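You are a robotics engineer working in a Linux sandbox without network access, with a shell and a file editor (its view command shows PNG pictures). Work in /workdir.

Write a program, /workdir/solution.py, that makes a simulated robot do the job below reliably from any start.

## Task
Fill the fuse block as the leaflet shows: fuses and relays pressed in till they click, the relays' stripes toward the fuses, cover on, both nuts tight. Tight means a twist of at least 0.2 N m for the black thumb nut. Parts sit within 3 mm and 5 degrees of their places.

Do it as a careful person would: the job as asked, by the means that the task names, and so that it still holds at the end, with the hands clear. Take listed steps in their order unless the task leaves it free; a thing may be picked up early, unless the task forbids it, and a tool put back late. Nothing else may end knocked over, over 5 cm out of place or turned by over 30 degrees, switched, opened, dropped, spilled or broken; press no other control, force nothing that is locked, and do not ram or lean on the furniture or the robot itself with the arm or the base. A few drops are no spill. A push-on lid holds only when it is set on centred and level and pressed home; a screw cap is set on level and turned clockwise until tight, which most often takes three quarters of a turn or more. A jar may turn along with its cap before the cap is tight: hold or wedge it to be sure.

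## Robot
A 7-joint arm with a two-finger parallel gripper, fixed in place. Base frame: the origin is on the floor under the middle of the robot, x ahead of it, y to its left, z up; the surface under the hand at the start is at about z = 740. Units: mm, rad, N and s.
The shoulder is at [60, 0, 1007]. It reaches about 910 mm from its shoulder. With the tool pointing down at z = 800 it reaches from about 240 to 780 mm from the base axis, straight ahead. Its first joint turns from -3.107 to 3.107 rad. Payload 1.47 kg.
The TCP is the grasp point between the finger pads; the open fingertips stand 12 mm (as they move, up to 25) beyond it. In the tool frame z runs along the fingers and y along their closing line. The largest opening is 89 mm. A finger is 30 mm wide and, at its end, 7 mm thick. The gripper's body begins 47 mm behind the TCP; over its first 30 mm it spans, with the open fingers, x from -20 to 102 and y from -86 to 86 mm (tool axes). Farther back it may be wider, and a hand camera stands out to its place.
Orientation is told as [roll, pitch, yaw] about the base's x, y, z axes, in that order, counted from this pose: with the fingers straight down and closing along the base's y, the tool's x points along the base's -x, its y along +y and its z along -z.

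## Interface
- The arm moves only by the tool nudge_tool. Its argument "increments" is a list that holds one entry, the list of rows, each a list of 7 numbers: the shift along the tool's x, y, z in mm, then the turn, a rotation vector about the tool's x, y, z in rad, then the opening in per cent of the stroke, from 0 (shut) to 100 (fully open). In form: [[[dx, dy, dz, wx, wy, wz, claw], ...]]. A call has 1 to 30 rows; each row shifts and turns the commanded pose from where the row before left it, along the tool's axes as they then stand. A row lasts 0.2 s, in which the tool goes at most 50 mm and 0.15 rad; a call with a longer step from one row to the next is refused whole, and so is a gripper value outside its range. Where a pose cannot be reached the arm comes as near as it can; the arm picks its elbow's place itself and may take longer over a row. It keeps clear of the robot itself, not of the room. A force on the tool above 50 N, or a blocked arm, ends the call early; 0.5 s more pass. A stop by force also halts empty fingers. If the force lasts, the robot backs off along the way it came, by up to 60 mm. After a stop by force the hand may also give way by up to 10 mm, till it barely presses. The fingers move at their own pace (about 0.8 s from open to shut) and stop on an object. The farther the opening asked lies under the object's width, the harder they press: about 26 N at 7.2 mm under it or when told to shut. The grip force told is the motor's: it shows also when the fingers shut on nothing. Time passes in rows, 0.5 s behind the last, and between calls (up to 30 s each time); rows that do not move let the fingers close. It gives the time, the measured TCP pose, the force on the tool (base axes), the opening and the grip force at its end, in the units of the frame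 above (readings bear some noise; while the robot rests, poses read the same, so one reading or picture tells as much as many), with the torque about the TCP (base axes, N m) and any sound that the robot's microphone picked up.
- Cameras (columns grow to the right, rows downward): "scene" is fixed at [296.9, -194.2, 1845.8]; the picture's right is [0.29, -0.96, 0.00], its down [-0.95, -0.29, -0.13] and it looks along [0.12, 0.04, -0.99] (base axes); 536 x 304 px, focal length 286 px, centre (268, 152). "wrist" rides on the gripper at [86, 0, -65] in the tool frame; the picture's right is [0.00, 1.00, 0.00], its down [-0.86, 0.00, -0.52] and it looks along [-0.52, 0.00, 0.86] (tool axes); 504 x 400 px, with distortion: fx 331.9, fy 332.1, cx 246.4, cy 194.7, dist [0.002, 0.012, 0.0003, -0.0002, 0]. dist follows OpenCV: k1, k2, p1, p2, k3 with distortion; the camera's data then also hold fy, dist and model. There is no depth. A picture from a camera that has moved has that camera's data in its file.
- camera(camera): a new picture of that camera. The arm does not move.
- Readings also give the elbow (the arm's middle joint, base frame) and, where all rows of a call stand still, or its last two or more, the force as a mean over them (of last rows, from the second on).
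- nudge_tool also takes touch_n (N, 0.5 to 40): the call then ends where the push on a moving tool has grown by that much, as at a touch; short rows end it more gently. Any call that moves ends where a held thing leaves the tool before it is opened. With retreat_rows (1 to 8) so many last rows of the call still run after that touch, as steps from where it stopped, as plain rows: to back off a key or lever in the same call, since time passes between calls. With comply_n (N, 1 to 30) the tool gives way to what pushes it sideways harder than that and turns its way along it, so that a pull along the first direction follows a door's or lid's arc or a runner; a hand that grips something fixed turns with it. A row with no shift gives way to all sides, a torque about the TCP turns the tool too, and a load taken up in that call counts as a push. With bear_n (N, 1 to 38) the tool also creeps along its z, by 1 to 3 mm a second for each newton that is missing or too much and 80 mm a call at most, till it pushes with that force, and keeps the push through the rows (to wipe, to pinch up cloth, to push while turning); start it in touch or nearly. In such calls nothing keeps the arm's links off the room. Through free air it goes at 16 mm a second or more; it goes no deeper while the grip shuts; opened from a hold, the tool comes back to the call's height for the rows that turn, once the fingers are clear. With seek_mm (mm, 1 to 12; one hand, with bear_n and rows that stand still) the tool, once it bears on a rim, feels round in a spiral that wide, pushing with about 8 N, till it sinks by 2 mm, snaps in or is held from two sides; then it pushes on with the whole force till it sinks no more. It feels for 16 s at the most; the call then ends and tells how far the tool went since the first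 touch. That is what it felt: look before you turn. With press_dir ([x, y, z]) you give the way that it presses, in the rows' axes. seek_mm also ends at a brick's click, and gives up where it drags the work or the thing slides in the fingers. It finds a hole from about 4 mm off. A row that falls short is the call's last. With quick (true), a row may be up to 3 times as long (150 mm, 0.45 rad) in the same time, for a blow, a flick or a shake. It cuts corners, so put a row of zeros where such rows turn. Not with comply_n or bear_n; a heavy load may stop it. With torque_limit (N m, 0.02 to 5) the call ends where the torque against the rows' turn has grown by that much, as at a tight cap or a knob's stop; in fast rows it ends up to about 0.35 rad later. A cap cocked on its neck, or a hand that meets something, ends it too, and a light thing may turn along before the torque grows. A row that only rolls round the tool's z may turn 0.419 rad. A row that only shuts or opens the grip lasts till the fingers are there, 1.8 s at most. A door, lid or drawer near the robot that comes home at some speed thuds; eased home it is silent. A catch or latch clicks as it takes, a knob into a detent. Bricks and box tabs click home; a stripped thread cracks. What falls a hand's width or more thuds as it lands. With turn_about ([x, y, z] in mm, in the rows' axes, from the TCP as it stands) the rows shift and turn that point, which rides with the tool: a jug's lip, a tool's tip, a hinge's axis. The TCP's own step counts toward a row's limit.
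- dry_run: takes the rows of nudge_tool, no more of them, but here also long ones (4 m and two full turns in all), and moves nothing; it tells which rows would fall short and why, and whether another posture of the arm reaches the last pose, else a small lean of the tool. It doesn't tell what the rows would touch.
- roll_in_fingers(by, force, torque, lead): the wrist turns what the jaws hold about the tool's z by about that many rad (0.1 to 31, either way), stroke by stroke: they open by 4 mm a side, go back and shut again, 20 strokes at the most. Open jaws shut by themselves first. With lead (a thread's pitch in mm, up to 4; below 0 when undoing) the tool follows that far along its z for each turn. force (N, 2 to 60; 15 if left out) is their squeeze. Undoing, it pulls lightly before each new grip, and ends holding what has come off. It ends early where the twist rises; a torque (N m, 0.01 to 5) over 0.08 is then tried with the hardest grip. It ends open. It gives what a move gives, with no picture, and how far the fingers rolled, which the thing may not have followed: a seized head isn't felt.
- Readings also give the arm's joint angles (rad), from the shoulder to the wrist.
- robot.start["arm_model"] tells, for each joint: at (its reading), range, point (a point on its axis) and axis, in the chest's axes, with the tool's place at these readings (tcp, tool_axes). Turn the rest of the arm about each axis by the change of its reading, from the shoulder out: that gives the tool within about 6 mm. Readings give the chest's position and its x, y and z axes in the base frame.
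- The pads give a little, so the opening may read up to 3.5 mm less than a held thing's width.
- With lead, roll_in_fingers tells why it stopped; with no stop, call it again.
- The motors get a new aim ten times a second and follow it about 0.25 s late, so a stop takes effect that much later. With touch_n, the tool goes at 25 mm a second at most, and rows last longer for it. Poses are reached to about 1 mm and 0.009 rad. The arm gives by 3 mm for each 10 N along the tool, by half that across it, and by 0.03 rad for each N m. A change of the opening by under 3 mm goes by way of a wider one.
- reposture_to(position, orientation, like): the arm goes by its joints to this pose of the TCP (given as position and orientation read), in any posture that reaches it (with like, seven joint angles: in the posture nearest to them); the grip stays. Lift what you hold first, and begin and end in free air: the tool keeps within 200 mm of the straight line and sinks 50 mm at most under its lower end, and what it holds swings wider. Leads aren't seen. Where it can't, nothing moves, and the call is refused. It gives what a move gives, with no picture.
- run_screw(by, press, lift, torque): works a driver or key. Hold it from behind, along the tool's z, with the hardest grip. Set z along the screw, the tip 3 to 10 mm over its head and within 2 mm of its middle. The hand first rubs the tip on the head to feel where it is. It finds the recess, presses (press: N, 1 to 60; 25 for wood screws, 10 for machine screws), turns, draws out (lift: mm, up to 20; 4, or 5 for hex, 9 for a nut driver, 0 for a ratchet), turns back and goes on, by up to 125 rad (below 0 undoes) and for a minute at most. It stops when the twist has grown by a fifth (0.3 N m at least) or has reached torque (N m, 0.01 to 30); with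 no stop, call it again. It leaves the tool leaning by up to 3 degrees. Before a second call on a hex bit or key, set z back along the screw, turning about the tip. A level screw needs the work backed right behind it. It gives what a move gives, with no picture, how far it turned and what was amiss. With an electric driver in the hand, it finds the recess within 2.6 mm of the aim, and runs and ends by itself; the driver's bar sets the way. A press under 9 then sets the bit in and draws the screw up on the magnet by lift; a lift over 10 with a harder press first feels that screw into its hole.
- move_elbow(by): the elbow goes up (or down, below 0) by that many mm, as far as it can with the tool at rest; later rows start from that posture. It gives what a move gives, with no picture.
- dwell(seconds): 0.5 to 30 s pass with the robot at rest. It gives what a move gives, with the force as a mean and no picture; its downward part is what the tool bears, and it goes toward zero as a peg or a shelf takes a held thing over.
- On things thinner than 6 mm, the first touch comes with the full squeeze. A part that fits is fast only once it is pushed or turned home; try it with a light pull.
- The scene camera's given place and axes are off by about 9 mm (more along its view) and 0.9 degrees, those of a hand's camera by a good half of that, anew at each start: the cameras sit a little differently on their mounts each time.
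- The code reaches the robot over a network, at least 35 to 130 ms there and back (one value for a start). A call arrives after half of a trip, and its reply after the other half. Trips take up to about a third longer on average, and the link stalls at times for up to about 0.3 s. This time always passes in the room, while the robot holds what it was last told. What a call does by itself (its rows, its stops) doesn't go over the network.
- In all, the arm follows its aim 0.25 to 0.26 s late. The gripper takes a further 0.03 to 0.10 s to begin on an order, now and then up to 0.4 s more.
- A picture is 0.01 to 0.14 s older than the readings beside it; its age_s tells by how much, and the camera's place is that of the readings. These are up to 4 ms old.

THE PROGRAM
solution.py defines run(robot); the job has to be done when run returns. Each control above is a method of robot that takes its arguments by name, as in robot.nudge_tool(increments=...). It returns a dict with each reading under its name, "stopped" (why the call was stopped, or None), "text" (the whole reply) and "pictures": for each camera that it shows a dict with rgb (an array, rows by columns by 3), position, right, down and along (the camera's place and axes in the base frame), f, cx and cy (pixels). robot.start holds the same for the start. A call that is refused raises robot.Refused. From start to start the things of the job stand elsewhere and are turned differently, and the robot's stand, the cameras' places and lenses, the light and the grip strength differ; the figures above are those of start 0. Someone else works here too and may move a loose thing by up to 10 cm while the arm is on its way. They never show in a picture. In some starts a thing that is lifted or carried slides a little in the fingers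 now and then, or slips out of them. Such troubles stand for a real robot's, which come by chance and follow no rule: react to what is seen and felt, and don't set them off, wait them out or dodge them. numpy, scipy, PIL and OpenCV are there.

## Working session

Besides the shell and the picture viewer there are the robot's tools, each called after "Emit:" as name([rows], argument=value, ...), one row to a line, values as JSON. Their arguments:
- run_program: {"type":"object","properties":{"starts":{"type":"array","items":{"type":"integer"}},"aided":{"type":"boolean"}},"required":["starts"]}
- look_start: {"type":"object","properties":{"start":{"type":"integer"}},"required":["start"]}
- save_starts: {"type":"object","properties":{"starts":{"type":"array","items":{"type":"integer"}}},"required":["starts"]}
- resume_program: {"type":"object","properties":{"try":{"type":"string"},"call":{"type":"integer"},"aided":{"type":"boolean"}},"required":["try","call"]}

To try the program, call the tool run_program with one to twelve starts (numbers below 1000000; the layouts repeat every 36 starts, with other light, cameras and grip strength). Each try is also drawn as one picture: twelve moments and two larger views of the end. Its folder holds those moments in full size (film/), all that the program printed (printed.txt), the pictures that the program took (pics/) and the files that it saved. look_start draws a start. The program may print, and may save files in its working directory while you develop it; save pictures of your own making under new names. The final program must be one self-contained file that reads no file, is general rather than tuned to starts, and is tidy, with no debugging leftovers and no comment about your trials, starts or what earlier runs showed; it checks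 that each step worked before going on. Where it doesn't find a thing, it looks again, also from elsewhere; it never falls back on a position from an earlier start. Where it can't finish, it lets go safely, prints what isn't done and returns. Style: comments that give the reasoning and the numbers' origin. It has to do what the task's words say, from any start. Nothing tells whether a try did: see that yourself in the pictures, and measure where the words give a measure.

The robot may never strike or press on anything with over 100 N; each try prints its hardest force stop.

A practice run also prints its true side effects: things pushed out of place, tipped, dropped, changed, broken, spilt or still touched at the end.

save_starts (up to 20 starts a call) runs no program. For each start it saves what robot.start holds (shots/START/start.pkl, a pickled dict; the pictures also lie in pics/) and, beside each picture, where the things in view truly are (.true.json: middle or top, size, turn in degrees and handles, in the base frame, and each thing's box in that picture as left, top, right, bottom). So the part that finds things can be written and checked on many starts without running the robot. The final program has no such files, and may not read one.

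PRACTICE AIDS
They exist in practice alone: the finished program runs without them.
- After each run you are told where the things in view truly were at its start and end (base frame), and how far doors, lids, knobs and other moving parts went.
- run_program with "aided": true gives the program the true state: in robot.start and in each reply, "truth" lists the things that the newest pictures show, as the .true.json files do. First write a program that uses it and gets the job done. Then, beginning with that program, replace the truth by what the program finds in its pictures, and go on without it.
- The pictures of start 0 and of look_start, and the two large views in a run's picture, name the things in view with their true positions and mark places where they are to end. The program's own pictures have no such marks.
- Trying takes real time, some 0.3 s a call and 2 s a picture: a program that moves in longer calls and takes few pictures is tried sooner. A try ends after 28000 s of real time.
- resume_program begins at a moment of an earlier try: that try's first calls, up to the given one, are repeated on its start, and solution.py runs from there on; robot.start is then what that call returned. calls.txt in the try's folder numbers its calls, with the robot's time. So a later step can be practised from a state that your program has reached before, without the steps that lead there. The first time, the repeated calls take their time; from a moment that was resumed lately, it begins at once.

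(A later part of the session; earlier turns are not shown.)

```bash
cd /workdir && cat src/60_move.py
```

```text
# ---------------------------------------------------------------- moving about and looking

class Bench:
    """What is known to stand where."""

    def __init__(self, shoulder):
        self.table = 740.0  # from the robot's description; calibrate() corrects it
        self.mount = Pose()
        self.fixtures, self.things, self.palette = {}, [], None
        self.bare = np.zeros((0, 3))  # places with nothing but mat round them
        self.shoulder = shoulder
        x, y, z = shoulder
        self.column = Boxes.spanning((x - 65, x + 65, y - 65, y + 65, 0, z + 60))
        # Until the leaflet is found, anything as tall as it may stand anywhere.
        self.furniture = Boxes.spanning((-2000, 2000, -2000, 2000, 0, self.table + 270))

    def away(self, points):
        return np.linalg.norm((points - self.shoulder)[..., :2], axis=-1)

    def loose(self, kind, fitted=False):
        return [thing for thing in self.things if thing.kind == kind and (fitted or not thing.fitted)]

    def cells(self, middle, reach, heights, spacing=4.0):
        """A grid over a rectangle of the table that is square with the block."""
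        ticks = [np.arange(-r, r + 1, spacing) for r in reach]
        frame = Pose([*middle[:2], self.table], self.fixtures[BLOCK].R)
        return frame(grid(*ticks, heights)).reshape(len(ticks[0]), len(ticks[1]), -1, 3)

    def fixed(self):
        return sum((fixture.boxes.at(pose) for fixture, pose in self.fixtures.items()), Boxes())

    def obstacles(self, without=None):
        boxes = self.column + self.furniture + self.fixed()
        for thing in self.things:
            if thing is not without:
                boxes = boxes + thing.boxes
        return boxes

    def airspace(self, margin):
        """The floor for travel. A loose thing may have been moved anywhere: the tallest is 46 mm high."""
        return Relief(self.obstacles().grown(margin), self.table + 46 + margin / 2, self.shoulder, 1100, 4)


class Pilot:
    """Takes the hand through free air, and to places to look from."""

    MARGIN = 12  # mm; the arm's model is good to 6
    LIFTS = (0, 20, 45, 75, 110, 160, 220)

    def __init__(self, arm, bench):
        self.arm, self.bench, self.kin = arm, bench, arm.kin

    def links_clear(self, q):
        floor = Boxes.spanning((-2000, 2000, -2000, 2000, 0, self.bench.table))
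        return self.kin.link_clearance(q, self.bench.obstacles() + floor) > 5

    def go(self, target, load=Boxes(), posture=None):
        """Straight up, across by the joints and straight down, no higher than need be,
        so that a part that slips out falls only a little. load: in the tool frame."""
        arm, kin = self.arm, self.kin
        relief = self.bench.airspace(self.MARGIN)
        points = np.concatenate([hand_points(round(arm.gap), 14), load.skin(10)])
        if posture is None:
            posture = kin.solve([target])[0][0]

        def above(pose, q):
            postures, miss = kin.refine([pose.shifted(h * EZ) for h in self.LIFTS], [q] * len(self.LIFTS))
            free = relief.clears(points, *kin.forward(postures)[:2])
            return [(h, q) for h, q, ok in zip(self.LIFTS, postures, free & (miss < 1)) if ok]

        def passable(route):
            q = np.concatenate([np.linspace(a, b, int(np.abs(b - a).max() / 0.06) + 2) for a, b in zip(route, route[1:])])
            return relief.clears(points, *kin.forward(q)[:2]).all() and self.links_clear(q).all()

        def perch(q):  # drawn in and high, on the bearing of q
            return np.array([bearing(kin.pose(q).p - kin.shoulder), -0.4, 0, 1.9, 0, 1.4, q[6]])

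        ends = sorted(itertools.product(above(arm.pose, arm.q), above(target, posture)),
                      key=lambda pair: max(pair[0][0], pair[1][0]) + 0.3 * (pair[0][0] + pair[1][0]))
        routes = [(up, down, [a, b]) for (up, a), (down, b) in ends]
        routes += [(up, down, [a, perch(a), perch(b), b]) for (up, a), (down, b) in ends[::-1][:6]]
        for up, down, route in routes:
            if passable(route):
                break
        else:
            raise Trouble("no free way there")
        if up:
            arm.move(arm.pose.shifted(up * EZ), rest=0)
        for a, b in zip(route, route[1:]):
            # Short legs keep the robot's own path close to the one that was checked.
            legs = int(np.max(np.abs(b - a) / (1.0, 0.8, 1.0, 0.8, 1.3, 1.0, 2.2))) + 1
            for q in np.linspace(a, b, legs + 1)[1:]:
                arm.swing(q)
        if down and not arm.move(target, pace=25, rest=0):
            raise Trouble("the hand was held up on its way down")

    def headroom(self, pose, gaps, load=Boxes()):
        """How far above a pose the hand is over all that may stand there."""
        points = np.concatenate([hand_points(round(gap), 14) for gap in gaps] + [load.skin(10)])
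        return self.bench.airspace(self.MARGIN).rise(points, *stacked([pose]))[0] + 2

    def hover(self, pose, load=Boxes(), posture=None):
        self.go(pose.shifted(max(self.headroom(pose, [self.arm.gap], load), 20) * EZ), load, posture)

    def rise(self):
        arm = self.arm
        arm.move(arm.pose.shifted(min(self.headroom(arm.pose, [arm.gap, STROKE]), 120) * EZ), pace=25, rest=0)

    def picture(self, in_hand=False):
        """in_hand: for use in the tool frame."""
        self.arm.move(rest=2)  # the picture is older than the readings: stand still for it
        picture = self.arm.robot.camera(camera="wrist")["pictures"]["wrist"]
        frame = self.arm.pose.inv() if in_hand else Pose()
        return View(picture, frame, self.arm.pose, self.arm.gap, self.bench.mount)

    def look(self, point, distance, slant, earlier=(), spin=0.0):
        """A picture with `point` in its middle, from about `slant` off the vertical and from
        another side than the earlier ones; `spin` also asks for another turn of the camera."""
        outward = bearing(point - self.kin.shoulder)
        cameras, costs = [], []
        for lean, count in ((0, 1), (0.3, 6), (0.55, 8), (0.8, 8)):
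            for side, turn in itertools.product(np.arange(count) * 2 * np.pi / count, np.arange(-3, 4) * 0.7):
                along = -np.cos(lean) * EZ + np.sin(lean) * heading(outward + side)
                right = unit(np.cross(along, heading(outward + turn)))
                cameras.append(Pose(point - distance * along, np.transpose([right, np.cross(along, right), along])))
                costs.append(4 * abs(lean - slant) + 0.3 * abs(turn))
        tools = [camera @ CAMERA.inv() for camera in cameras]
        relief = self.bench.airspace(self.MARGIN + 2)
        free = np.flatnonzero(relief.clears(hand_points(round(self.arm.gap), 14), *stacked(tools)))
        if not len(free):
            raise Trouble("nowhere to look from")
        q, cost = self.kin.solve([tools[k] for k in free])
        cost += np.where(self.links_clear(q), 0, np.inf) + 0.25 * np.abs(q - self.arm.q).max(1)
        near = point + np.array([(10, 0, 0), (-10, 0, 0), (0, 10, 0), (0, -10, 0)])
        screens = self.bench.obstacles()
        screens = screens[screens.distances(point[None])[:, 0] > 4]
        for row, k in enumerate(free):
            cost[row] += costs[k] + 3 * screens.near(point, 150).hide(near, cameras[k].p).mean()
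            for view in earlier:
                apart = np.linalg.norm(unit(view.eye - point) + cameras[k].R[:, 2])
                cost[row] += 3 * np.exp(-(apart / 0.5) ** 2) + spin * np.exp(-view.camera.angle_to(cameras[k]) ** 2)
        for row in np.argsort(cost)[:4]:
            if np.isfinite(cost[row]):
                try:
                    self.go(tools[free[row]], posture=q[row])
                    return self.picture()
                except Trouble:
                    continue
        raise Trouble("nowhere to look from")
```

```bash
cd /workdir && cat src/30_shapes.py src/40_see.py src/50_fix.py
```

```text
# ---------------------------------------------------------------- the things (sizes measured in rectified pictures)

def grid(xs, ys, zs):
    return np.stack(np.meshgrid(xs, ys, zs, indexing="ij"), -1).reshape(-1, 3).astype(float)


def circle(radius, centre, count):
    return np.array([centre + radius * heading(2 * np.pi * k / count) for k in range(count)])


class Shape:
    """A loose thing: a body about the origin, to grip it by, and `others`, the rest of it.
    marks: points that tell which way round it is, as (tone, points, weight).
    rings: circular edges about z, as (centre, radius, whether the far half shows too)."""

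    def __init__(self, name, half, rounding, others, marks=(), rings=()):
        self.name, self.half, self.rounding, self.marks, self.rings = name, np.array(half), rounding, marks, rings
        self.turned = rounding is None  # a cylinder about z
        self.body = Boxes([(0, 0, 0)], [half])
        self.boxes = self.body + others
        self.corners = self.boxes.corners().reshape(-1, 3)
        self.skin = (self.body if name == "cover" else self.boxes).skin(1.05)  # the cover is taken by its handle
        self.foot = -self.corners[:, 2].min()  # from the body's middle down to what it stands on
        # Points just under the body's skin show its paint from every side.
        inner = self.half - 1.0
        self.core = (np.r_[circle(inner[0], inner[2] * EZ, 16), circle(inner[0], -inner[2] * EZ, 16)] if self.turned
                     else Boxes([(0, 0, 0)], [inner]).skin(0.9 * inner.max()))

    def outline(self, eye):
        """Points on the edges seen from `eye`, their tangents, outward directions and weights."""
        rows = [] if self.turned else box_outline(self.half, self.rounding, eye)
        for centre, radius, whole in self.rings:
            rows += [np.r_[centre + radius * out, np.cross(EZ, out), out, 1.0]
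                     for out in circle(1, np.zeros(3), 12 + int(radius))
                     if whole or out @ unit(eye - centre - radius * out) > 0.1]
        rows = np.array(rows).reshape(-1, 10)
        return rows[:, :3], rows[:, 3:6], rows[:, 6:9], rows[:, 9]


def box_outline(half, rounding, eye):
    """Rows for Shape.outline. An edge between two faces in view is fainter than the silhouette."""
    rows = []
    for axis, su, sv in itertools.product(range(3), (-1, 1), (-1, 1)):
        tangent, nu, nv = np.roll(np.eye(3), -axis, 0) * [[1], [su], [sv]]
        core = (nu + nv) * (half - rounding)
        sight = unit((eye - core) * (1 - tangent))
        most, least = max(sight @ nu, sight @ nv), min(sight @ nu, sight @ nv)
        if most < 0 or 0 < least < 0.05:
            continue
        outward = np.cross(tangent, sight) if least <= 0 else unit(nu + nv)
        outward = outward * np.sign(outward @ (nu + nv))
        rows += [np.r_[core + rounding * outward + t * tangent, tangent, outward, 1.0 if least <= 0 else 0.5]
                 for t in np.linspace(-1, 1, int(half[axis] / 1.5) + 1) * (half[axis] - 1.8)]
    return rows


# Fuses and relays have their legs along -z; a relay's stripe lies toward -x.
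FUSE = Shape("fuse", (14.55, 4.4, 11.0), 0.1,
             Boxes.spanning((4.1, 12.25, -0.5, 0.5, -22.6, -11), (-12.25, -4.1, -0.5, 0.5, -22.6, -11)),
             [("metal", grid((-10, -6.3, 6.3, 10), [0], (-20.5, -17, -13.5)), 0.4)])
RELAY = Shape("relay", (14, 14, 14.2), 0.9,
              Boxes.spanning((8.2, 9.8, -3.15, 3.15, -26.6, -14), (-11.2, -4.9, -0.8, 0.8, -26.6, -14),
                             (-3.15, 3.15, 7.6, 9.2, -26.6, -14), (-3.15, 3.15, -9.2, -7.6, -26.6, -14)),
              [("metal", np.r_[grid((9, -8), [0], (-23.5, -20.5)), grid([0], (-8.4, 8.4), (-23.5, -20.5))], 0.25),
               ("orange", grid((-11.3, -9.1), (-9, -3, 3, 9), [14.3]), 0.5)])
NUT = Shape("nut", (12.8, 12.8, 5), None, Boxes.spanning((-7, 7, -7, 7, -10, -5)),
            rings=[(5 * EZ, 12.5, True), (5 * EZ, 3.2, True), (-5 * EZ, 12.6, False)])
EYELETS = np.array([(96, 0, -8.5), (-96, 0, -8.5)])
COVER = Shape("cover", (25, 7, 9), 1.0, Boxes.spanning((-110, 110, -52, 52, -37, -8.5)),
              [("brass", np.concatenate([circle(6, centre, 8) for centre in EYELETS]), 1.0)],
              [(centre, radius, True) for centre in EYELETS for radius in (3.5, 8.5)])


class Thing:
    def __init__(self, shape, paint, pose):
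        self.shape, self.paint, self.pose = shape, paint, pose
        self.kind = shape, paint
        self.fitted = False  # whether it is in its place on the block
        self.grade = 0.0  # the share of its edges that the pictures confirmed

    def __str__(self):
        return f"{self.paint} {self.shape.name}"

    @property
    def boxes(self):
        return self.shape.boxes.at(self.pose)


class Fixture:
    """Something screwed to the bench, known by the dark openings in its top face.
    Its origin is the middle of that face, with x toward the relays' row."""

    def __init__(self, height, half, openings, boxes):
        self.height, self.half, self.boxes = height, half, boxes
        self.openings = np.array(openings, float)  # rows of x, y, width, length, darkness
        self.holes = Boxes([(x, y, 0) for x, y, *_ in openings], [(w / 2, l / 2, 1) for _, _, w, l, _ in openings])

    def template(self, cell):
        x, y = np.meshgrid(*[np.arange(-(h // cell), h // cell + 1) * cell for h in self.half], indexing="ij")
        template = np.zeros(x.shape)
        for cx, cy, width, length, darkness in self.openings:
            template -= (darkness * np.clip((width / 2 - abs(x - cx)) / cell + 0.5, 0, 1)
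                         * np.clip((length / 2 - abs(y - cy)) / cell + 0.5, 0, 1))
        return gaussian_filter(template, 0.6)

    def rims(self):
        """Points on the openings' rims, their tangents and the directions into the openings."""
        out = []
        for cx, cy, width, length, _ in self.openings:
            for along, across, long, wide in ((EX, EY, width, length), (EY, EX, length, width)):
                ticks = np.linspace(-1, 1, int(long / 6) + 1) * (long / 2 - 2) if long > 6 else [0]
                out += [np.r_[np.array([cx, cy, 0]) + t * along + s * wide / 2 * across, along, -s * across]
                        for t in ticks for s in (-1, 1)]
        return np.split(np.array(out), 3, axis=1)


# The leaflet: K1 to K4 and F1 to F8.
RELAY_PAINTS = ("black", "blue", "black", "white")
FUSE_PAINTS = ("green", "yellow", "red", "orange", "blue", "yellow", "orange", "green")
KIT = collections.Counter([(RELAY, paint) for paint in RELAY_PAINTS] + [(FUSE, paint) for paint in FUSE_PAINTS]
                          + [(COVER, "grey"), (NUT, "black"), (NUT, "black")])

RELAY_POCKETS = [(27.0, 63.0 - 42 * k) for k in range(4)]  # K1 to K4
FUSE_POCKETS = [(-27.0, 70.0 - 20 * k) for k in range(8)]  # F1 to F8
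STUDS = [(0.0, 96.0), (0.0, -96.0)]
HOLDER_SLOTS = [(-32.35, 84.0 - 24 * k) for k in range(8)]

BLOCK = Fixture(42, (52, 110),
                [(x, y, 29, 29, 0.5) for x, y in RELAY_POCKETS] + [(x, y, 30, 9.8, 1) for x, y in FUSE_POCKETS],
                Boxes.spanning((-52, 52, -110, 110, -42, 0), (-62, 62, -134, 134, -42, -34),
                               (-25, 25, -130, 130, -42, -20.5), *[(-6, 6, y - 6, y + 6, 0, 25) for _, y in STUDS],
                               *[(-3, 3, y - 3, y + 3, 0, 36) for _, y in STUDS]))
HOLDER = Fixture(16, (60, 105),
                 [(x + side, y, 10.6, 3.6, 1) for x, y in HOLDER_SLOTS for side in (-8.4, 8.4)]
                 + [(32.7 + x, 72.0 - 48 * k + y, *size, 1) for k in range(4) for x, y, size in
                    ((9, 0, (3.6, 8.9)), (-8, 0, (8.9, 3.6)), (0, 8.4, (8.9, 3.6)), (0, -8.4, (8.9, 3.6)))],
                 Boxes.spanning((-60, 60, -105, 105, -16, 0)))


# ---------------------------------------------------------------- pictures

class View:
    """A picture of the hand camera with the pose it was taken from; `frame` carries the base frame to the one in use."""

    def __init__(self, picture, frame, tool, gap, mount):
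        self.focal = np.array([picture["f"], picture.get("fy", picture["f"])])
        self.centre = np.array([picture["cx"], picture["cy"]])
        lens = np.r_[np.c_[np.diag(self.focal), self.centre], [EZ]]
        maps = cv2.initUndistortRectifyMap(lens, np.array(picture.get("dist", np.zeros(5)), float), None, lens,
                                           picture["rgb"].shape[1::-1], cv2.CV_32FC1)
        self.rgb = cv2.remap(picture["rgb"], *maps, cv2.INTER_CUBIC, borderMode=cv2.BORDER_REPLICATE)
        axes = np.transpose([picture["right"], picture["down"], picture["along"]])
        self.told = frame @ Pose(picture["position"], Rotation.from_matrix(axes).as_matrix())
        self.fingers = finger_boxes(gap).at(frame @ tool)
        self.remount(mount)

    def remount(self, mount):
        """mount: the camera's true pose in the frame that the robot tells."""
        self.camera = self.told @ mount
        self.eye = self.camera.p

    def image(self):
        return self.rgb.astype(np.float32)

    @property
    def light(self):
        return np.log(self.image.mean(2) + 12)

    @property
    def tint(self):
        """Red and blue against green: shade hardly alters them."""
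        logs = np.log(self.image + 12)
        return logs[..., ::2] - logs[..., 1:2]

    def clear(self):
        """1 where neither the picture's border nor a finger is in the way."""
        layer = 1 - self.cover(self.fingers.grown(1.5))
        layer[:3] = layer[-3:] = layer[:, :3] = layer[:, -3:] = 0
        return layer

    def locate(self, points):
        """The points' pixels and their depths."""
        v = (points - self.eye) @ self.camera.R
        return v[..., :2] / np.maximum(v[..., 2:], 1.0) * self.focal + self.centre, v[..., 2]

    def project(self, points):
        return self.locate(points)[0]

    def rays(self, pixels):
        return (pixels - self.centre) / self.focal @ self.camera.R[:, :2].T + self.camera.R[:, 2]

    def on_plane(self, pixel, z):
        """Where the ray through a pixel meets the level z."""
        ray = self.rays(pixel)
        return self.eye + ray * (z - self.eye[2]) / min(ray[2], -1e-3)

    def depth_of(self, boxes):
        """A layer with the depth of the nearest box, infinite where there is none."""
        layer = np.full(self.rgb.shape[:2], np.inf, np.float32)
        for k in range(len(boxes)):
            rows, columns = np.nonzero(self.cover(boxes[[k]]))
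            enter, _ = boxes.passage(k, self.eye, self.rays(np.c_[columns, rows]))
            layer[rows, columns] = np.minimum(layer[rows, columns], enter)
        return layer

    def from_above(self, layer, frame, half, cell=1.0):
        """The layer as laid on the plane of `frame`, rows along its x and columns along
        its y, and which of those cells the picture shows."""
        x, y = np.meshgrid(*[np.arange(-(h // cell), h // cell + 1) * cell for h in half], indexing="ij")
        pixels = self.project(frame(np.stack([x, y, 0 * x], -1)))
        return self.sample(layer, pixels), self.sample(self.clear, pixels) > 0.99

    def cover(self, boxes):
        """A layer that is 1 where the boxes appear."""
        layer = np.zeros(self.rgb.shape[:2], np.float32)
        for pixels, depths in zip(*self.locate(boxes.corners())):
            if depths.max() > 20:
                hull = cv2.convexHull(np.rint(8 * np.clip(pixels, -3e4, 3e4)).astype(np.int32))
                cv2.fillConvexPoly(layer, hull, 1.0, cv2.LINE_8, 3)
        return layer

    def framed(self, pixels, border=3):
        size = np.array(self.rgb.shape[1::-1])
        return ((pixels > border) & (pixels < size - 1 - border)).all(-1)

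    @staticmethod
    def sample(layer, pixels):
        """Bilinear values of a picture layer at pixels of any shape."""
        flat_pixels = pixels.reshape(-1, 2).astype(np.float32)
        count = len(flat_pixels)
        padded = np.zeros((count // 1000 + 1, 1000, 2), np.float32)  # remap takes no long rows
        padded.reshape(-1, 2)[:count] = flat_pixels
        values = cv2.remap(layer, padded, None, cv2.INTER_LINEAR, borderMode=cv2.BORDER_REPLICATE)
        return values.reshape((-1,) + layer.shape[2:])[:count].reshape(pixels.shape[:-1] + layer.shape[2:])

    def find_edges(self, points, tangents, outward, reach, layer=None):
        """Looks up to `reach` pixels to either side of model edges for the picture's
        own. With a layer, for the place where that falls going outward; else for the
        sharpest change of colour. Returns edge pixels, their normals and strengths."""
        at = self.project(points)
        along = unit(self.project(points + 0.5 * tangents) - at)
        normal = along[:, ::-1] * (1, -1)
        normal *= np.where(((self.project(points + 0.5 * outward) - at) * normal).sum(1) < 0, -1, 1)[:, None]
        steps = np.arange(-reach - 1.5, reach + 1.6, 0.5)
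        line = at[:, None] + steps[:, None] * normal[:, None]
        profile = sum(self.sample(self.image if layer is None else layer, line + s * along[:, None])
                      for s in (-1.2, 0, 1.2)) / 3
        slope = profile[:, :-4] - profile[:, 4:]
        slope = np.linalg.norm(slope, axis=2) if layer is None else np.maximum(slope, 0)
        steps = steps[2:-2]
        peak = (slope[:, 1:-1] >= slope[:, :-2]) & (slope[:, 1:-1] > slope[:, 2:])
        liking = slope[:, 1:-1] * peak * np.exp(-0.7 * (steps[1:-1] / reach) ** 2)
        k, rows = liking.argmax(1) + 1, np.arange(len(at))
        a, b, c = slope[rows, k - 1], slope[rows, k], slope[rows, k + 1]
        offset = steps[k] + 0.25 * np.clip((a - c) / np.minimum(a - 2 * b + c, -1e-6), -1, 1)
        return at + offset[:, None] * normal, normal, b * (liking.max(1) > 0) * self.framed(at)


def slide_between(first, now, boxes):
    """By how many rows of pixels the thing in the boxes has gone down between two views, if clearly at all.
    Its edges are compared, since its shading changes as the hand turns."""
    def edges(view):
        logs = cv2.GaussianBlur(np.log(view.image + 20), (0, 0), 0.8)
        return np.sqrt(np.linalg.norm(cv2.Sobel(logs, cv2.CV_32F, 0, 1), axis=2))

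    rows, columns = np.nonzero(cv2.dilate(first.cover(boxes), np.ones((5, 1), np.uint8)) * first.clear)
    before, after = edges(first)[rows, columns], edges(now)
    scores = {shift: np.corrcoef(before, after[np.clip(rows + shift, 0, len(after) - 1), columns])[0, 1]
              for shift in range(-30, 31)}
    best = max(scores, key=scores.get)
    return best if abs(best) > 2 and scores[best] > max(0.35, scores[0] + 0.08) else 0


def correlation(patch, template):
    """Normalised correlation; the floor under the spread keeps blank areas from matching."""
    even = np.full(template.shape, 1 / template.size, np.float32)
    mean, square, product = (cv2.matchTemplate(a, b, cv2.TM_CCORR) for a, b in (
        (patch, even), (patch ** 2, even), (patch, even * (template - template.mean()) / template.std())))
    return product / np.sqrt(np.abs(square - mean ** 2) + 0.02 ** 2)


def match(patch, template, frame, cell, turns, halves=False):
    """Where a template fits best in a patch from View.from_above: (correlation, pose).
    With `halves` the worse half counts, so that one row of openings alone is no match."""
    patch, template = (patch - np.median(patch)).astype(np.float32), template.astype(np.float32)
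    middle, half = (np.array(patch.shape) - 1) / 2, np.array(template.shape) // 2
    found = []
    for turn in turns:
        warp = cv2.getRotationMatrix2D(middle[::-1].tolist(), -np.degrees(turn), 1)
        turned = cv2.warpAffine(patch, warp, patch.shape[::-1], borderMode=cv2.BORDER_REPLICATE)
        if halves:
            cut = half[0]
            score = np.minimum(correlation(turned[:-cut - 1], template[:cut]), correlation(turned[cut:], template[cut:]))
        else:
            score = correlation(turned, template)
        at = np.unravel_index(score.argmax(), score.shape)
        found.append((score[at], frame @ flat(0, 0, 0, turn) @ Pose((*((at + half - middle) * cell), 0))))
    return max(found, key=lambda entry: entry[0])


# ---------------------------------------------------------------- finding the block and the holder

def match_fixture(fixture, view, frame, reach, turns, cell):
    patch, seen = view.from_above(view.light, frame, np.add(reach, fixture.half), cell)
    if seen.mean() < 0.1:
        return 0.0, frame
    patch = np.where(seen, patch, np.median(patch[seen]))
    # Opening wipes out the white lettering, closing then fills the openings in:
    # the difference keeps them alone, free of grain and shade.
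    letters, widest = (np.ones((2 * int(size / cell / 2) + 1,) * 2, np.uint8)
                       for size in (6, fixture.openings[:, 2:4].min(1).max() + 8))
    face = cv2.morphologyEx(cv2.morphologyEx(patch, cv2.MORPH_OPEN, letters), cv2.MORPH_CLOSE, widest)
    return match(np.clip(patch - face, -0.8, 0), fixture.template(cell), frame, cell, turns, halves=True)


def match_near(fixture, view, pose, reach, turns=(-3, -2, -1, 0, 1, 2, 3)):
    """The best match round a pose, also at other heights: a camera that sits 9 mm off along its view
    sees the pattern 4 % too large or too small, which is more than a slot's width."""
    return max((match_fixture(fixture, view, pose.shifted(rise * EZ), reach, np.radians(turns), 1.2) for rise in (-9, 0, 9)),
               key=lambda entry: entry[0])


def on_level(view, pose, z):
    return Pose(view.on_plane(view.project(pose.p), z), pose.R)


def search_fixture(fixture, view, table):
    """Looks for a fixture anywhere in an overview, turned any way."""
    z = table + fixture.height
    frame = Pose(view.on_plane(view.centre, z))
    _, pose = match_fixture(fixture, view, frame, 420 - np.array(fixture.half), np.radians(np.arange(0, 360, 3)), 2.5)
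    score, pose = match_near(fixture, view, pose, 65)
    return score, on_level(view, pose, z)


def confirm_fixture(fixture, pose, views):
    """From afar a row of openings may have been matched a step off, or end for end: close views vote on it."""
    matches = [match_near(fixture, view, pose, 65, (-1.5, 0, 1.5, 180)) for view in views]
    scores = np.array([score for score, _ in matches])
    poses = [on_level(view, matched, pose.p[2]) for view, (_, matched) in zip(views, matches)]
    places = stacked(poses)[0]
    votes = (np.linalg.norm(places - places[:, None], axis=2) < 20) @ scores
    return poses[np.argmax(votes + 0.01 * scores)]


def calibrate(views, poses):
    """Solves for the camera's seat on the hand together with the fixtures' poses: with
    the wrong seat, views from different sides disagree. Returns the seat, the poses,
    the table's height and the median miss in pixels."""
    fixtures = list(poses)

    def unpack(x):
        mount = Pose(x[:3], rot(x[3:6] / 300))
        for view in views:
            view.remount(mount)
        return mount, {f: flat(*(poses[f].p + [*x[7 + 3 * k:9 + 3 * k], x[6]]),
                               bearing(poses[f].R[:, 0]) + x[9 + 3 * k] / 100) for k, f in enumerate(fixtures)}

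    def misses(x, marks):
        placed = unpack(x)[1]
        return np.concatenate([((view.project(placed[f](points)) - pixels) * normals).sum(1)
                               for view, f, points, pixels, normals in marks] + [x / 20])

    x = np.zeros(7 + 3 * len(fixtures))
    for reach in (None, 2.5, 1.5):  # first the whole pattern, then each rim by itself
        marks = []
        for (f, pose), view in itertools.product(unpack(x)[1].items(), views):
            points, tangents, inward = f.rims()
            shown = view.sample(view.clear, view.project(pose(points))) > 0.99
            if reach is None and shown.mean() > 0.7:
                score, matched = match_near(f, view, pose, 20)
                if score > 0.45:
                    some = points[shown][::8]
                    marks += [(view, f, some, view.project(matched(some)), way) for way in np.eye(2)]
            elif reach and shown.any():
                pixels, normals, strength = view.find_edges(pose(points), tangents @ pose.R.T, inward @ pose.R.T,
                                                            reach, view.image.mean(2))
                good = shown & (strength > 10)
                marks.append((view, f, points[good], pixels[good], normals[good]))
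        fit = least_squares(misses, x, args=(marks,), loss="cauchy", f_scale=0.5 if reach else 2.0)
        x = fit.x
    mount, placed = unpack(x)
    return mount, placed, placed[BLOCK].p[2] - BLOCK.height, np.median(np.abs(fit.fun))


def mat_tint(views, block, table):
    """The mat's colour: it is most of what lies round the block."""
    patches = [view.from_above(view.tint, Pose([*block.p[:2], table]), (300, 300), 6) for view in views]
    return np.median(np.concatenate([patch[seen] for patch, seen in patches]), 0)


def find_leaflet(views, block, table, mat):
    """The leaflet's A-frame (420 wide, 193 deep, 265 high) and the wall that it stands
    before, as boxes. It is found by its front foot: bright card with mat on three sides."""
    frame = Pose([*block((200, 0, 0))[:2], table], block.R)
    total, count = 0.0, 0.0
    for view in views:
        card = np.clip(2 * np.linalg.norm(view.tint - mat, axis=2) / np.linalg.norm(mat) - 0.5, 0, 1)
        patch, seen = view.from_above((card * (view.light > np.median(view.light))).astype(np.float32), frame, (220, 520), 2)
        total, count = total + patch * seen, count + seen
    template = np.zeros((25, 241), np.float32)
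    template[12:, 15:-15] = 1
    score, foot = match(total / np.maximum(count, 1), template, frame, 2, np.radians(np.arange(-30, 31)))
    slope = np.arctan2(193 / 2, 265)
    card = Boxes([(50, 0, 132)], [(4, 213, 142)], rot(slope * EY)[None])
    return score, (card + Boxes.spanning((96, 200, -213, 213, 0, 268), (230, 330, -900, 900, 0, 1200))).at(foot)


def block_grey(views, block):
    """The colour of the block's top in this light; the margins beside the pockets are bare."""
    points = block([(x, y, 0) for x in (-47, 47) for y in range(-100, 101, 10)])
    seen = [view.sample(view.image, view.project(points))[view.sample(view.clear, view.project(points)) > 0.99]
            for view in views]
    return np.median(np.concatenate(seen), 0)
```

```bash
cd /workdir && cat src/52_paint.py src/54_find.py
```

```text
# ---------------------------------------------------------------- colours

# Each surface in shade, in plain light, lit by the mat and in glare, with the block's top as (100, 100, 100).
TONES = {
    "green": [(13, 38, 23), (48, 114, 63), (52, 82, 62), (115, 152, 115)],
    "yellow": [(75, 62, 10), (200, 162, 22), (82, 82, 55), (190, 172, 110)],
    "red": [(60, 17, 15), (162, 42, 35), (65, 48, 46), (168, 100, 92)],
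    "orange": [(75, 36, 16), (198, 92, 28), (75, 58, 47), (192, 128, 95)],
    "blue": [(10, 21, 35), (38, 72, 135), (48, 64, 82), (100, 114, 155)],
    "black": [(9, 12, 12), (26, 26, 25), (40, 48, 47), (94, 92, 90)],
    "white": [(70, 76, 70), (105, 108, 98), (178, 173, 159), (224, 222, 207)],
    "grey": [(36, 41, 41), (55, 56, 55), (108, 107, 108)],
    "brass": [(120, 95, 40), (205, 160, 55), (235, 225, 150), (225, 222, 200)],
    "metal": [(40, 43, 40), (155, 152, 142), (245, 243, 233)],
    "mat": [(44, 60, 56), (70, 96, 91), (86, 116, 111), (114, 140, 133)],
    "wood": [(62, 52, 36), (150, 115, 70), (175, 142, 100)],
    "housing": [(9, 11, 11), (22, 25, 25), (50, 54, 53), (115, 115, 115)],
    "clamp": [(25, 35, 44), (57, 70, 85), (108, 112, 118)],
}
PAINTS = ("green", "yellow", "red", "orange", "blue", "black", "white")


class Palette:
    """Tells how much a pixel's colour speaks for a paint, from -1 to 1."""

    BINS = (64, 64, 28)

    def __init__(self, grey):
        self.gain = (100 / grey).astype(np.float32)
        often = {name: self.spread(tones) for name, tones in TONES.items()}
        # On the holder, a part's sides are lit by the wood and mirror some of it.
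        warmed, wood = dict(often), np.array(TONES["wood"][1])
        for name in PAINTS:
            _, plain, _, glare = np.array(TONES[name])
            side = plain * (0.3, 0.29, 0.23) + 0.11 * wood
            warmed[name] = self.spread([0.65 * side, side, side + 0.12 * wood, plain, glare])
        # What else a pixel may show depends on what stands behind: mat, block or holder.
        grounds = [0.5 * often["mat"], 0.2 * often["mat"] + often["housing"] + often["metal"] + 0.3 * often["clamp"],
                   0.2 * often["mat"] + often["wood"]]
        loose = 0.1 * sum(often[name] for name in PAINTS)
        self.odds = {name: np.concatenate([(own[name] - ground - loose - 1e-6) / (own[name] + ground + loose + 3e-6)
                                           for own, ground in zip((often, often, warmed), grounds)])
                     for name in TONES}
        self.odds["mat"] = np.tile(2 * often["mat"] / (often["mat"] + loose + 1e-5) - 1, 3)

    def spread(self, tones):
        """How often mixtures of the tones fall into each bin."""
        random = np.random.default_rng(0)
        mixed = random.dirichlet([0.4] * len(tones), 40000) @ np.array(tones) * random.lognormal(0, 0.1, (40000, 1))
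        counts = np.bincount(self.bins(mixed), minlength=np.prod(self.BINS)).reshape(self.BINS)
        return gaussian_filter(counts / 40000, (0.9, 0.9, 0.6)).ravel().astype(np.float32)

    def bins(self, rgb):
        """Two axes of colour, scaled by the strongest channel, and one of brightness."""
        r, g, b = np.moveaxis(rgb, -1, 0)
        scale = 40 / (np.maximum(np.maximum(r, g), b) + 10)
        axes = (r - (g + b) / 2) * scale + 30, 0.866 * (g - b) * scale + 30, 8 * np.log((r + g + b + 30) / 30)
        return np.ravel_multi_index([axis.astype(int) for axis in axes], self.BINS, mode="clip")


class Clues:
    """A view read for loose things, given what is known to be there."""

    def __init__(self, view, bench):
        self.view, self.odds = view, bench.palette.odds
        block, holder = (view.depth_of(f.boxes.at(pose).grown(0.7)) for f, pose in bench.fixtures.items())
        ground = np.where(holder < block, 2, block < np.inf)
        colours = cv2.GaussianBlur(view.image, (0, 0), 0.6) * bench.palette.gain
        self.bins = (bench.palette.bins(colours) + ground * np.prod(Palette.BINS)).astype(np.int32)
        self.depth = np.minimum(block, holder)
        self.open = view.clear > 0.5
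        self.set_aside(bench.furniture[:2].grown(3))  # the leaflet shows pictures of the parts

    def set_aside(self, boxes):
        self.open &= self.view.cover(boxes) == 0

    def read(self, points):
        """The colour bins at the points, and which of the points are in plain sight."""
        pixels, depth = self.view.locate(points)
        rows, columns = (np.clip(pixels[..., k] + 0.5, 0, self.bins.shape[1 - k] - 1).astype(int) for k in (1, 0))
        return self.bins[rows, columns], self.open[rows, columns] & (depth < self.depth[rows, columns] + 1)


# ---------------------------------------------------------------- finding the loose things

CUBE_TURNS = Rotation.create_group("O").as_matrix()  # the 24 ways to lay a box


def support(shape, paint, p, R, clues):
    """How well each of many poses fits the colours: their sum, in which a view that shows
    the whole body in its paint counts about 1, and the number of views that show the body."""
    marks = [(paint, shape.core, 1.0), *shape.marks]
    points = np.concatenate([mark[1] for mark in marks]) @ R.transpose(0, 2, 1) + p[:, None]
    cuts = np.cumsum([len(mark[1]) for mark in marks])[:-1]
    faces = 2 / shape.half / (1 / shape.half).sum()  # the faces' areas against the mean silhouette
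    total, shown = np.zeros(len(p)), np.zeros(len(p))
    for clue in clues:
        bins, seen = (np.split(a, cuts, axis=1) for a in clue.read(points))
        eye = ((clue.view.eye - p)[:, None] @ R)[:, 0]
        odds = clue.odds[paint][bins[0]]
        for (tone, places, weight), own, free in zip(shape.marks, bins[1:], seen[1:]):
            odds = np.maximum(odds, 0.6 * clue.odds[tone][bins[0]] - 0.3)  # a mark may be in front of the body
            enter, leave = shape.body.passage(0, places, eye[:, None] - places)
            # Seen against the body, a mark only counts as far as it differs from the paint.
            telling = clue.odds[tone][own] - (enter < leave) * np.maximum(clue.odds[paint][own], 0)
            total += weight * (np.maximum(telling, -1) * (free & ((enter > leave) | (leave < 0)))).mean(1)
        # Of two poses that stay inside the paint, the one that covers more of it is the likelier.
        total += (odds * seen[0]).mean(1) * (1 if shape.turned else np.abs(unit(eye)) @ faces)
        shown += seen[0].mean(1)
    return total, shown


class Ground:
    """What a loose thing can lie on: the table, the fixtures and what is fitted. Legs may stand in the openings."""

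    def __init__(self, bench):
        def relief(boxes):
            return Relief(boxes, bench.table - 1, bench.fixtures[BLOCK].p, 450, 1)

        solid = sum((thing.boxes for thing in bench.things if thing.fitted), bench.fixed())
        holes = sum((fixture.holes.at(pose) for fixture, pose in bench.fixtures.items()), Boxes())
        self.top, self.firm = relief(solid.grown(-1)), relief(solid.grown(-2))
        self.firm.z[relief(holes.grown(2.5)).z > bench.table] = bench.table - 1

    def doubt(self, shape, p, R):
        """How much it speaks against each pose that it reaches into the ground or floats above it."""
        core, corners = (points @ R.transpose(0, 2, 1) + p[:, None] for points in (shape.core, shape.corners))
        buried = (core[..., 2] < self.firm.under(core)).mean(1)
        sunk = np.clip((self.firm.under(corners) - corners[..., 2]).max(1), 0, 12)
        floating = np.clip((corners[..., 2] - self.top.under(corners)).min(1), 0, 12)
        return buried + 0.03 * sunk + 0.01 * sunk ** 2 + 0.004 * floating


def merit(shape, paint, p, R, clues, ground):
    return support(shape, paint, p, R, clues)[0] - len(clues) * ground.doubt(shape, p, R)


def best_pose(shape, paint, near, clues, ground, level, random):
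    """A random search for the pose of most merit, `level` on the ground or anyhow. Each way
    to lie first finds its own place; then the better ones breed, by ever smaller steps."""
    turns = CUBE_TURNS if shape in (FUSE, RELAY) else np.eye(3)[None]
    count = 144 if level else 480
    R = turns[np.arange(count) % len(turns)]
    R = rot(np.outer(np.linspace(0, np.pi, count), EZ) + (not level) * random.normal(0, 0.3, (count, 3))) @ R
    p, merits = np.tile(near, (count, 1)), np.full(count, -np.inf)
    new_p, new_R = p.copy(), R.copy()
    for step, spread in enumerate(np.geomspace(6, 0.4, 20 if level else 30)):
        if level:
            new_p[:, 2] = ground.top.under(new_p) + 1 - (shape.corners @ new_R[:, 2].T).min(0)
        new = merit(shape, paint, new_p, new_R, clues, ground)
        better = new > merits
        p[better], R[better], merits[better] = new_p[better], new_R[better], new[better]
        if step > 6:
            order = np.argsort(-merits)
            best, worst = order[random.integers(0, int(count * spread / 12) + 2, count // 3)], order[-(count // 3):]
            p[worst], R[worst], merits[worst] = p[best], R[best], merits[best]
        shifts, twists = random.normal(0, spread, (2, count, 3)) * (random.random((2, count, 1)) < 0.75)
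        new_p = p + 0.7 * shifts
        new_R = rot(1.3 * twists * (EZ if level else 1) / np.abs(shape.corners).max()) @ R
        if step > 6:
            new_R[::4] = new_R[::4] @ turns[random.integers(0, len(turns), count // 4)]
    return Pose(p[merits.argmax()], R[merits.argmax()])


def fit_edges(shape, pose, sights, slack, reaches=(2.5, 1.5, 1.0)):
    """Moves a shape till its edges lie on the pictures' edges. sights: views, each with a test of which
    points it shows; slack: how far each coordinate may plausibly go (mm, in the outer axes; turns at
    20 mm); reaches: how far to look for an edge (mm). Returns the pose and the share of edges met."""
    def placed(x):
        return pose.nudged(x * slack / (1, 1, 1, 20, 20, 20))

    def misses(x, marks):
        at = placed(x)
        return np.concatenate([((view.project(at(points)) - pixels) * normals).sum(1) * weights
                               for view, points, pixels, normals, weights in marks] + [0.5 * x])

    x = np.zeros(6)
    for reach in reaches:
        at, marks, count = placed(x), [], 0
        for view, shows in sights:
            points, tangents, outward, weights = shape.outline(at.inv()(view.eye))
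            scale = view.focal[0] / np.linalg.norm(view.eye - at.p)
            pixels, normals, strength = view.find_edges(at(points), tangents @ at.R.T, outward @ at.R.T,
                                                        max(1.5, reach * scale))
            shown = shows(at(points))
            good = shown & (strength > 7)
            count += shown.sum()
            marks.append((view, points[good], pixels[good], normals[good], weights[good]))
        fit = least_squares(misses, x, args=(marks,), loss="cauchy", f_scale=0.5, xtol=1e-4, ftol=1e-4)
        x = fit.x
    return placed(x), (np.abs(fit.fun[:-6]) < 0.9).sum() / max(count, 1)


def levelled(R):
    """The nearest way to lie with one axis plumb, and the angle to it."""
    k = np.abs(R[2]).argmax()
    turn = np.cross(R[:, k] * np.sign(R[2, k]), EZ)
    return rot(unit(turn) * np.arcsin(np.linalg.norm(turn))) @ R, np.arcsin(np.linalg.norm(turn))


class Finder:
    """Reads a few views together, and brings the bench's list of things up to date."""

    def __init__(self, views, bench):
        self.bench, self.random = bench, np.random.default_rng(len(views))
        self.clues = [Clues(view, bench) for view in views]
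        self.ground = Ground(bench)

    def facing(self, point):
        """The views that show a place, nearest first."""
        around = point + grid((-10, 10), (-10, 10), (0, 8))
        clues = [clue for clue in self.clues if clue.read(around)[1].mean() > 0.2]
        return sorted(clues, key=lambda clue: np.linalg.norm(clue.view.eye - point))[:7]

    def judge(self, thing):
        """The mean support that a thing has, and from how many views."""
        total, shown = support(thing.shape, thing.paint, *stacked([thing.pose]), self.facing(thing.pose.p))
        return total[0] / max(shown[0], 0.1), shown[0]

    def misses(self, thing):
        """Whether the views show that a thing is gone. Its support is then near -1; glare only takes it to 0."""
        backing, shown = self.judge(thing)
        return shown > 0.7 and backing < -0.2

    def sharpen(self, thing, clues):
        """Fits a thing to the edges. It is taken to lie level if that fits about as well."""
        shape, table = thing.shape, self.bench.table
        sights = [(clue.view, lambda points, clue=clue: clue.read(points)[1]) for clue in clues]
        lean = 3.0 * (shape in (FUSE, RELAY))
        thing.pose, thing.grade = fit_edges(shape, thing.pose, sights, np.array([2, 2, 2, lean, lean, 3]))
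        R, angle = levelled(thing.pose.R)
        height = thing.pose.p[2] + (shape.corners @ R[2]).min() - table
        resting = abs(height) < 1.5
        alone = resting and self.bench.obstacles().distance(thing.pose(shape.corners)).min() > 8  # nothing to lean on
        if angle < 0.12 + 0.1 * alone:
            pose, grade = fit_edges(shape, Pose(thing.pose.p - resting * height * EZ, R), sights,
                                    np.array([2, 2, 0 if resting else 2, 0, 0, 3]), (1.0,))
            if grade > thing.grade - 0.05 - 0.2 * alone or angle < 0.04:
                thing.pose, thing.grade = pose, grade
        if lean:  # the edges alone don't tell which way round it is
            R = thing.pose.R @ CUBE_TURNS[np.abs(np.abs(CUBE_TURNS) @ shape.half - shape.half).max(1) < 1]
            thing.pose.R = R[merit(shape, thing.paint, np.tile(thing.pose.p, (len(R), 1)), R, clues, self.ground).argmax()]

    def explain(self, shape, paint, near, tries, guess=None):
        """The thing of this kind that fits best at a place, or None. True fits meet
        0.7 or more of the edges, false ones 0.6 at most or they lack the colour."""
        clues, found = self.facing(near), []
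        for attempt in range(-(guess is not None), tries if shape in (FUSE, RELAY) else 1):
            if len(clues) < 2:
                break
            thing = Thing(shape, paint, guess if attempt < 0 else best_pose(
                shape, paint, near, clues, self.ground, attempt == 0, self.random))
            # Less colour will do for a thing that is where it was expected, if its edges fit well.
            least = 0.1 if attempt < 0 else 0.3
            if self.judge(thing)[0] < least - 0.05:
                if attempt > 0:
                    break
                continue
            self.sharpen(thing, clues)
            backing, shown = self.judge(thing)
            if thing.grade > 0.55 and backing > least and thing.grade + 0.5 * backing > 0.95 and shown > 1.3 + 0.4 * (len(self.clues) > 4):
                found.append((thing.grade + 0.5 * backing, thing))
                if thing.grade > 0.78:
                    break
        return max(found, key=lambda entry: entry[0], default=(0, None))[1]

    def votes(self, cells, tones):
        """For each tone, how far the views agree on it at each cell."""
        sums, count = np.zeros((len(tones),) + cells.shape[:-1]), 0
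        for clue in self.clues:
            bins, seen = clue.read(cells)
            count = count + seen
            for tone, total in zip(tones, sums):
                total[seen] += clue.odds[tone][bins[seen]]
        return np.where(count > 1, sums / (count + 0.3), -0.3)

    def seeds(self, cells):
        """For each paint, the middles of small patches of it, best first."""
        seeds, paints = {}, {paint for _, paint in KIT}
        for paint, vote in zip(paints, self.votes(cells, paints)):
            near, wide = gaussian_filter(vote, (1, 1, 0)), gaussian_filter(vote, (6, 6, 0))
            score = near - 0.7 * wide
            peak = (near > 0.1) & (near > wide + 0.4) & (score == maximum_filter(score, (7, 7, 9)))
            seeds[paint] = cells[peak][np.argsort(-score[peak])]
        return seeds

    def bare(self, middle, reach):
        """The places with plain mat for 40 mm all round."""
        cells = self.bench.cells(middle, reach, [0], 8.0)[:, :, 0]
        mat = self.votes(cells, ["mat"])[0] > 0.4
        return cells[distance_transform_edt(np.pad(mat, 1))[1:-1, 1:-1] >= 5]

    def claim(self, thing):
        for clue in self.clues:
            clue.set_aside(thing.boxes.grown(0.7))

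    def update(self, middle, reach, focus=None):
        """Forgets the things that are no longer where they were, fits the one in `focus` anew and
        searches a rectangle of the table for others. Returns the things that were placed now."""
        bench, fresh = self.bench, []
        for thing in [thing for thing in bench.things if thing is not focus]:
            if not thing.fitted and self.misses(thing):
                bench.things.remove(thing)
            else:
                self.claim(thing)

        def add(thing):
            if thing:
                fresh.append(thing)
                bench.things.append(thing)
                self.claim(thing)

        if focus:
            bench.things = [thing for thing in bench.things if thing is not focus]
            add(self.explain(*focus.kind, focus.pose.p, 4, focus.pose))
        cells = bench.cells(middle, reach, (5, 14, 25, 37, 50))
        seeds = self.seeds(cells)
        for kind, count in KIT.items():  # large things first, so that no small one is seen in them
            for seed in seeds[kind[1]]:
                short = len(bench.loose(kind, fitted=True)) < count
                if self.votes(seed + grid((-3, 3), (-3, 3), [0]), [kind[1]]).mean() > 0:
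                    add(self.explain(*kind, seed, 4 if short else 1))
            # One too many: the one that was not seen now has been moved here.
            for thing in sorted(bench.loose(kind), key=lambda thing: thing.grade if thing in fresh else 0.75):
                if len(bench.loose(kind, fitted=True)) > count:
                    bench.things.remove(thing)
        return [thing for thing in fresh if thing in bench.things]
```

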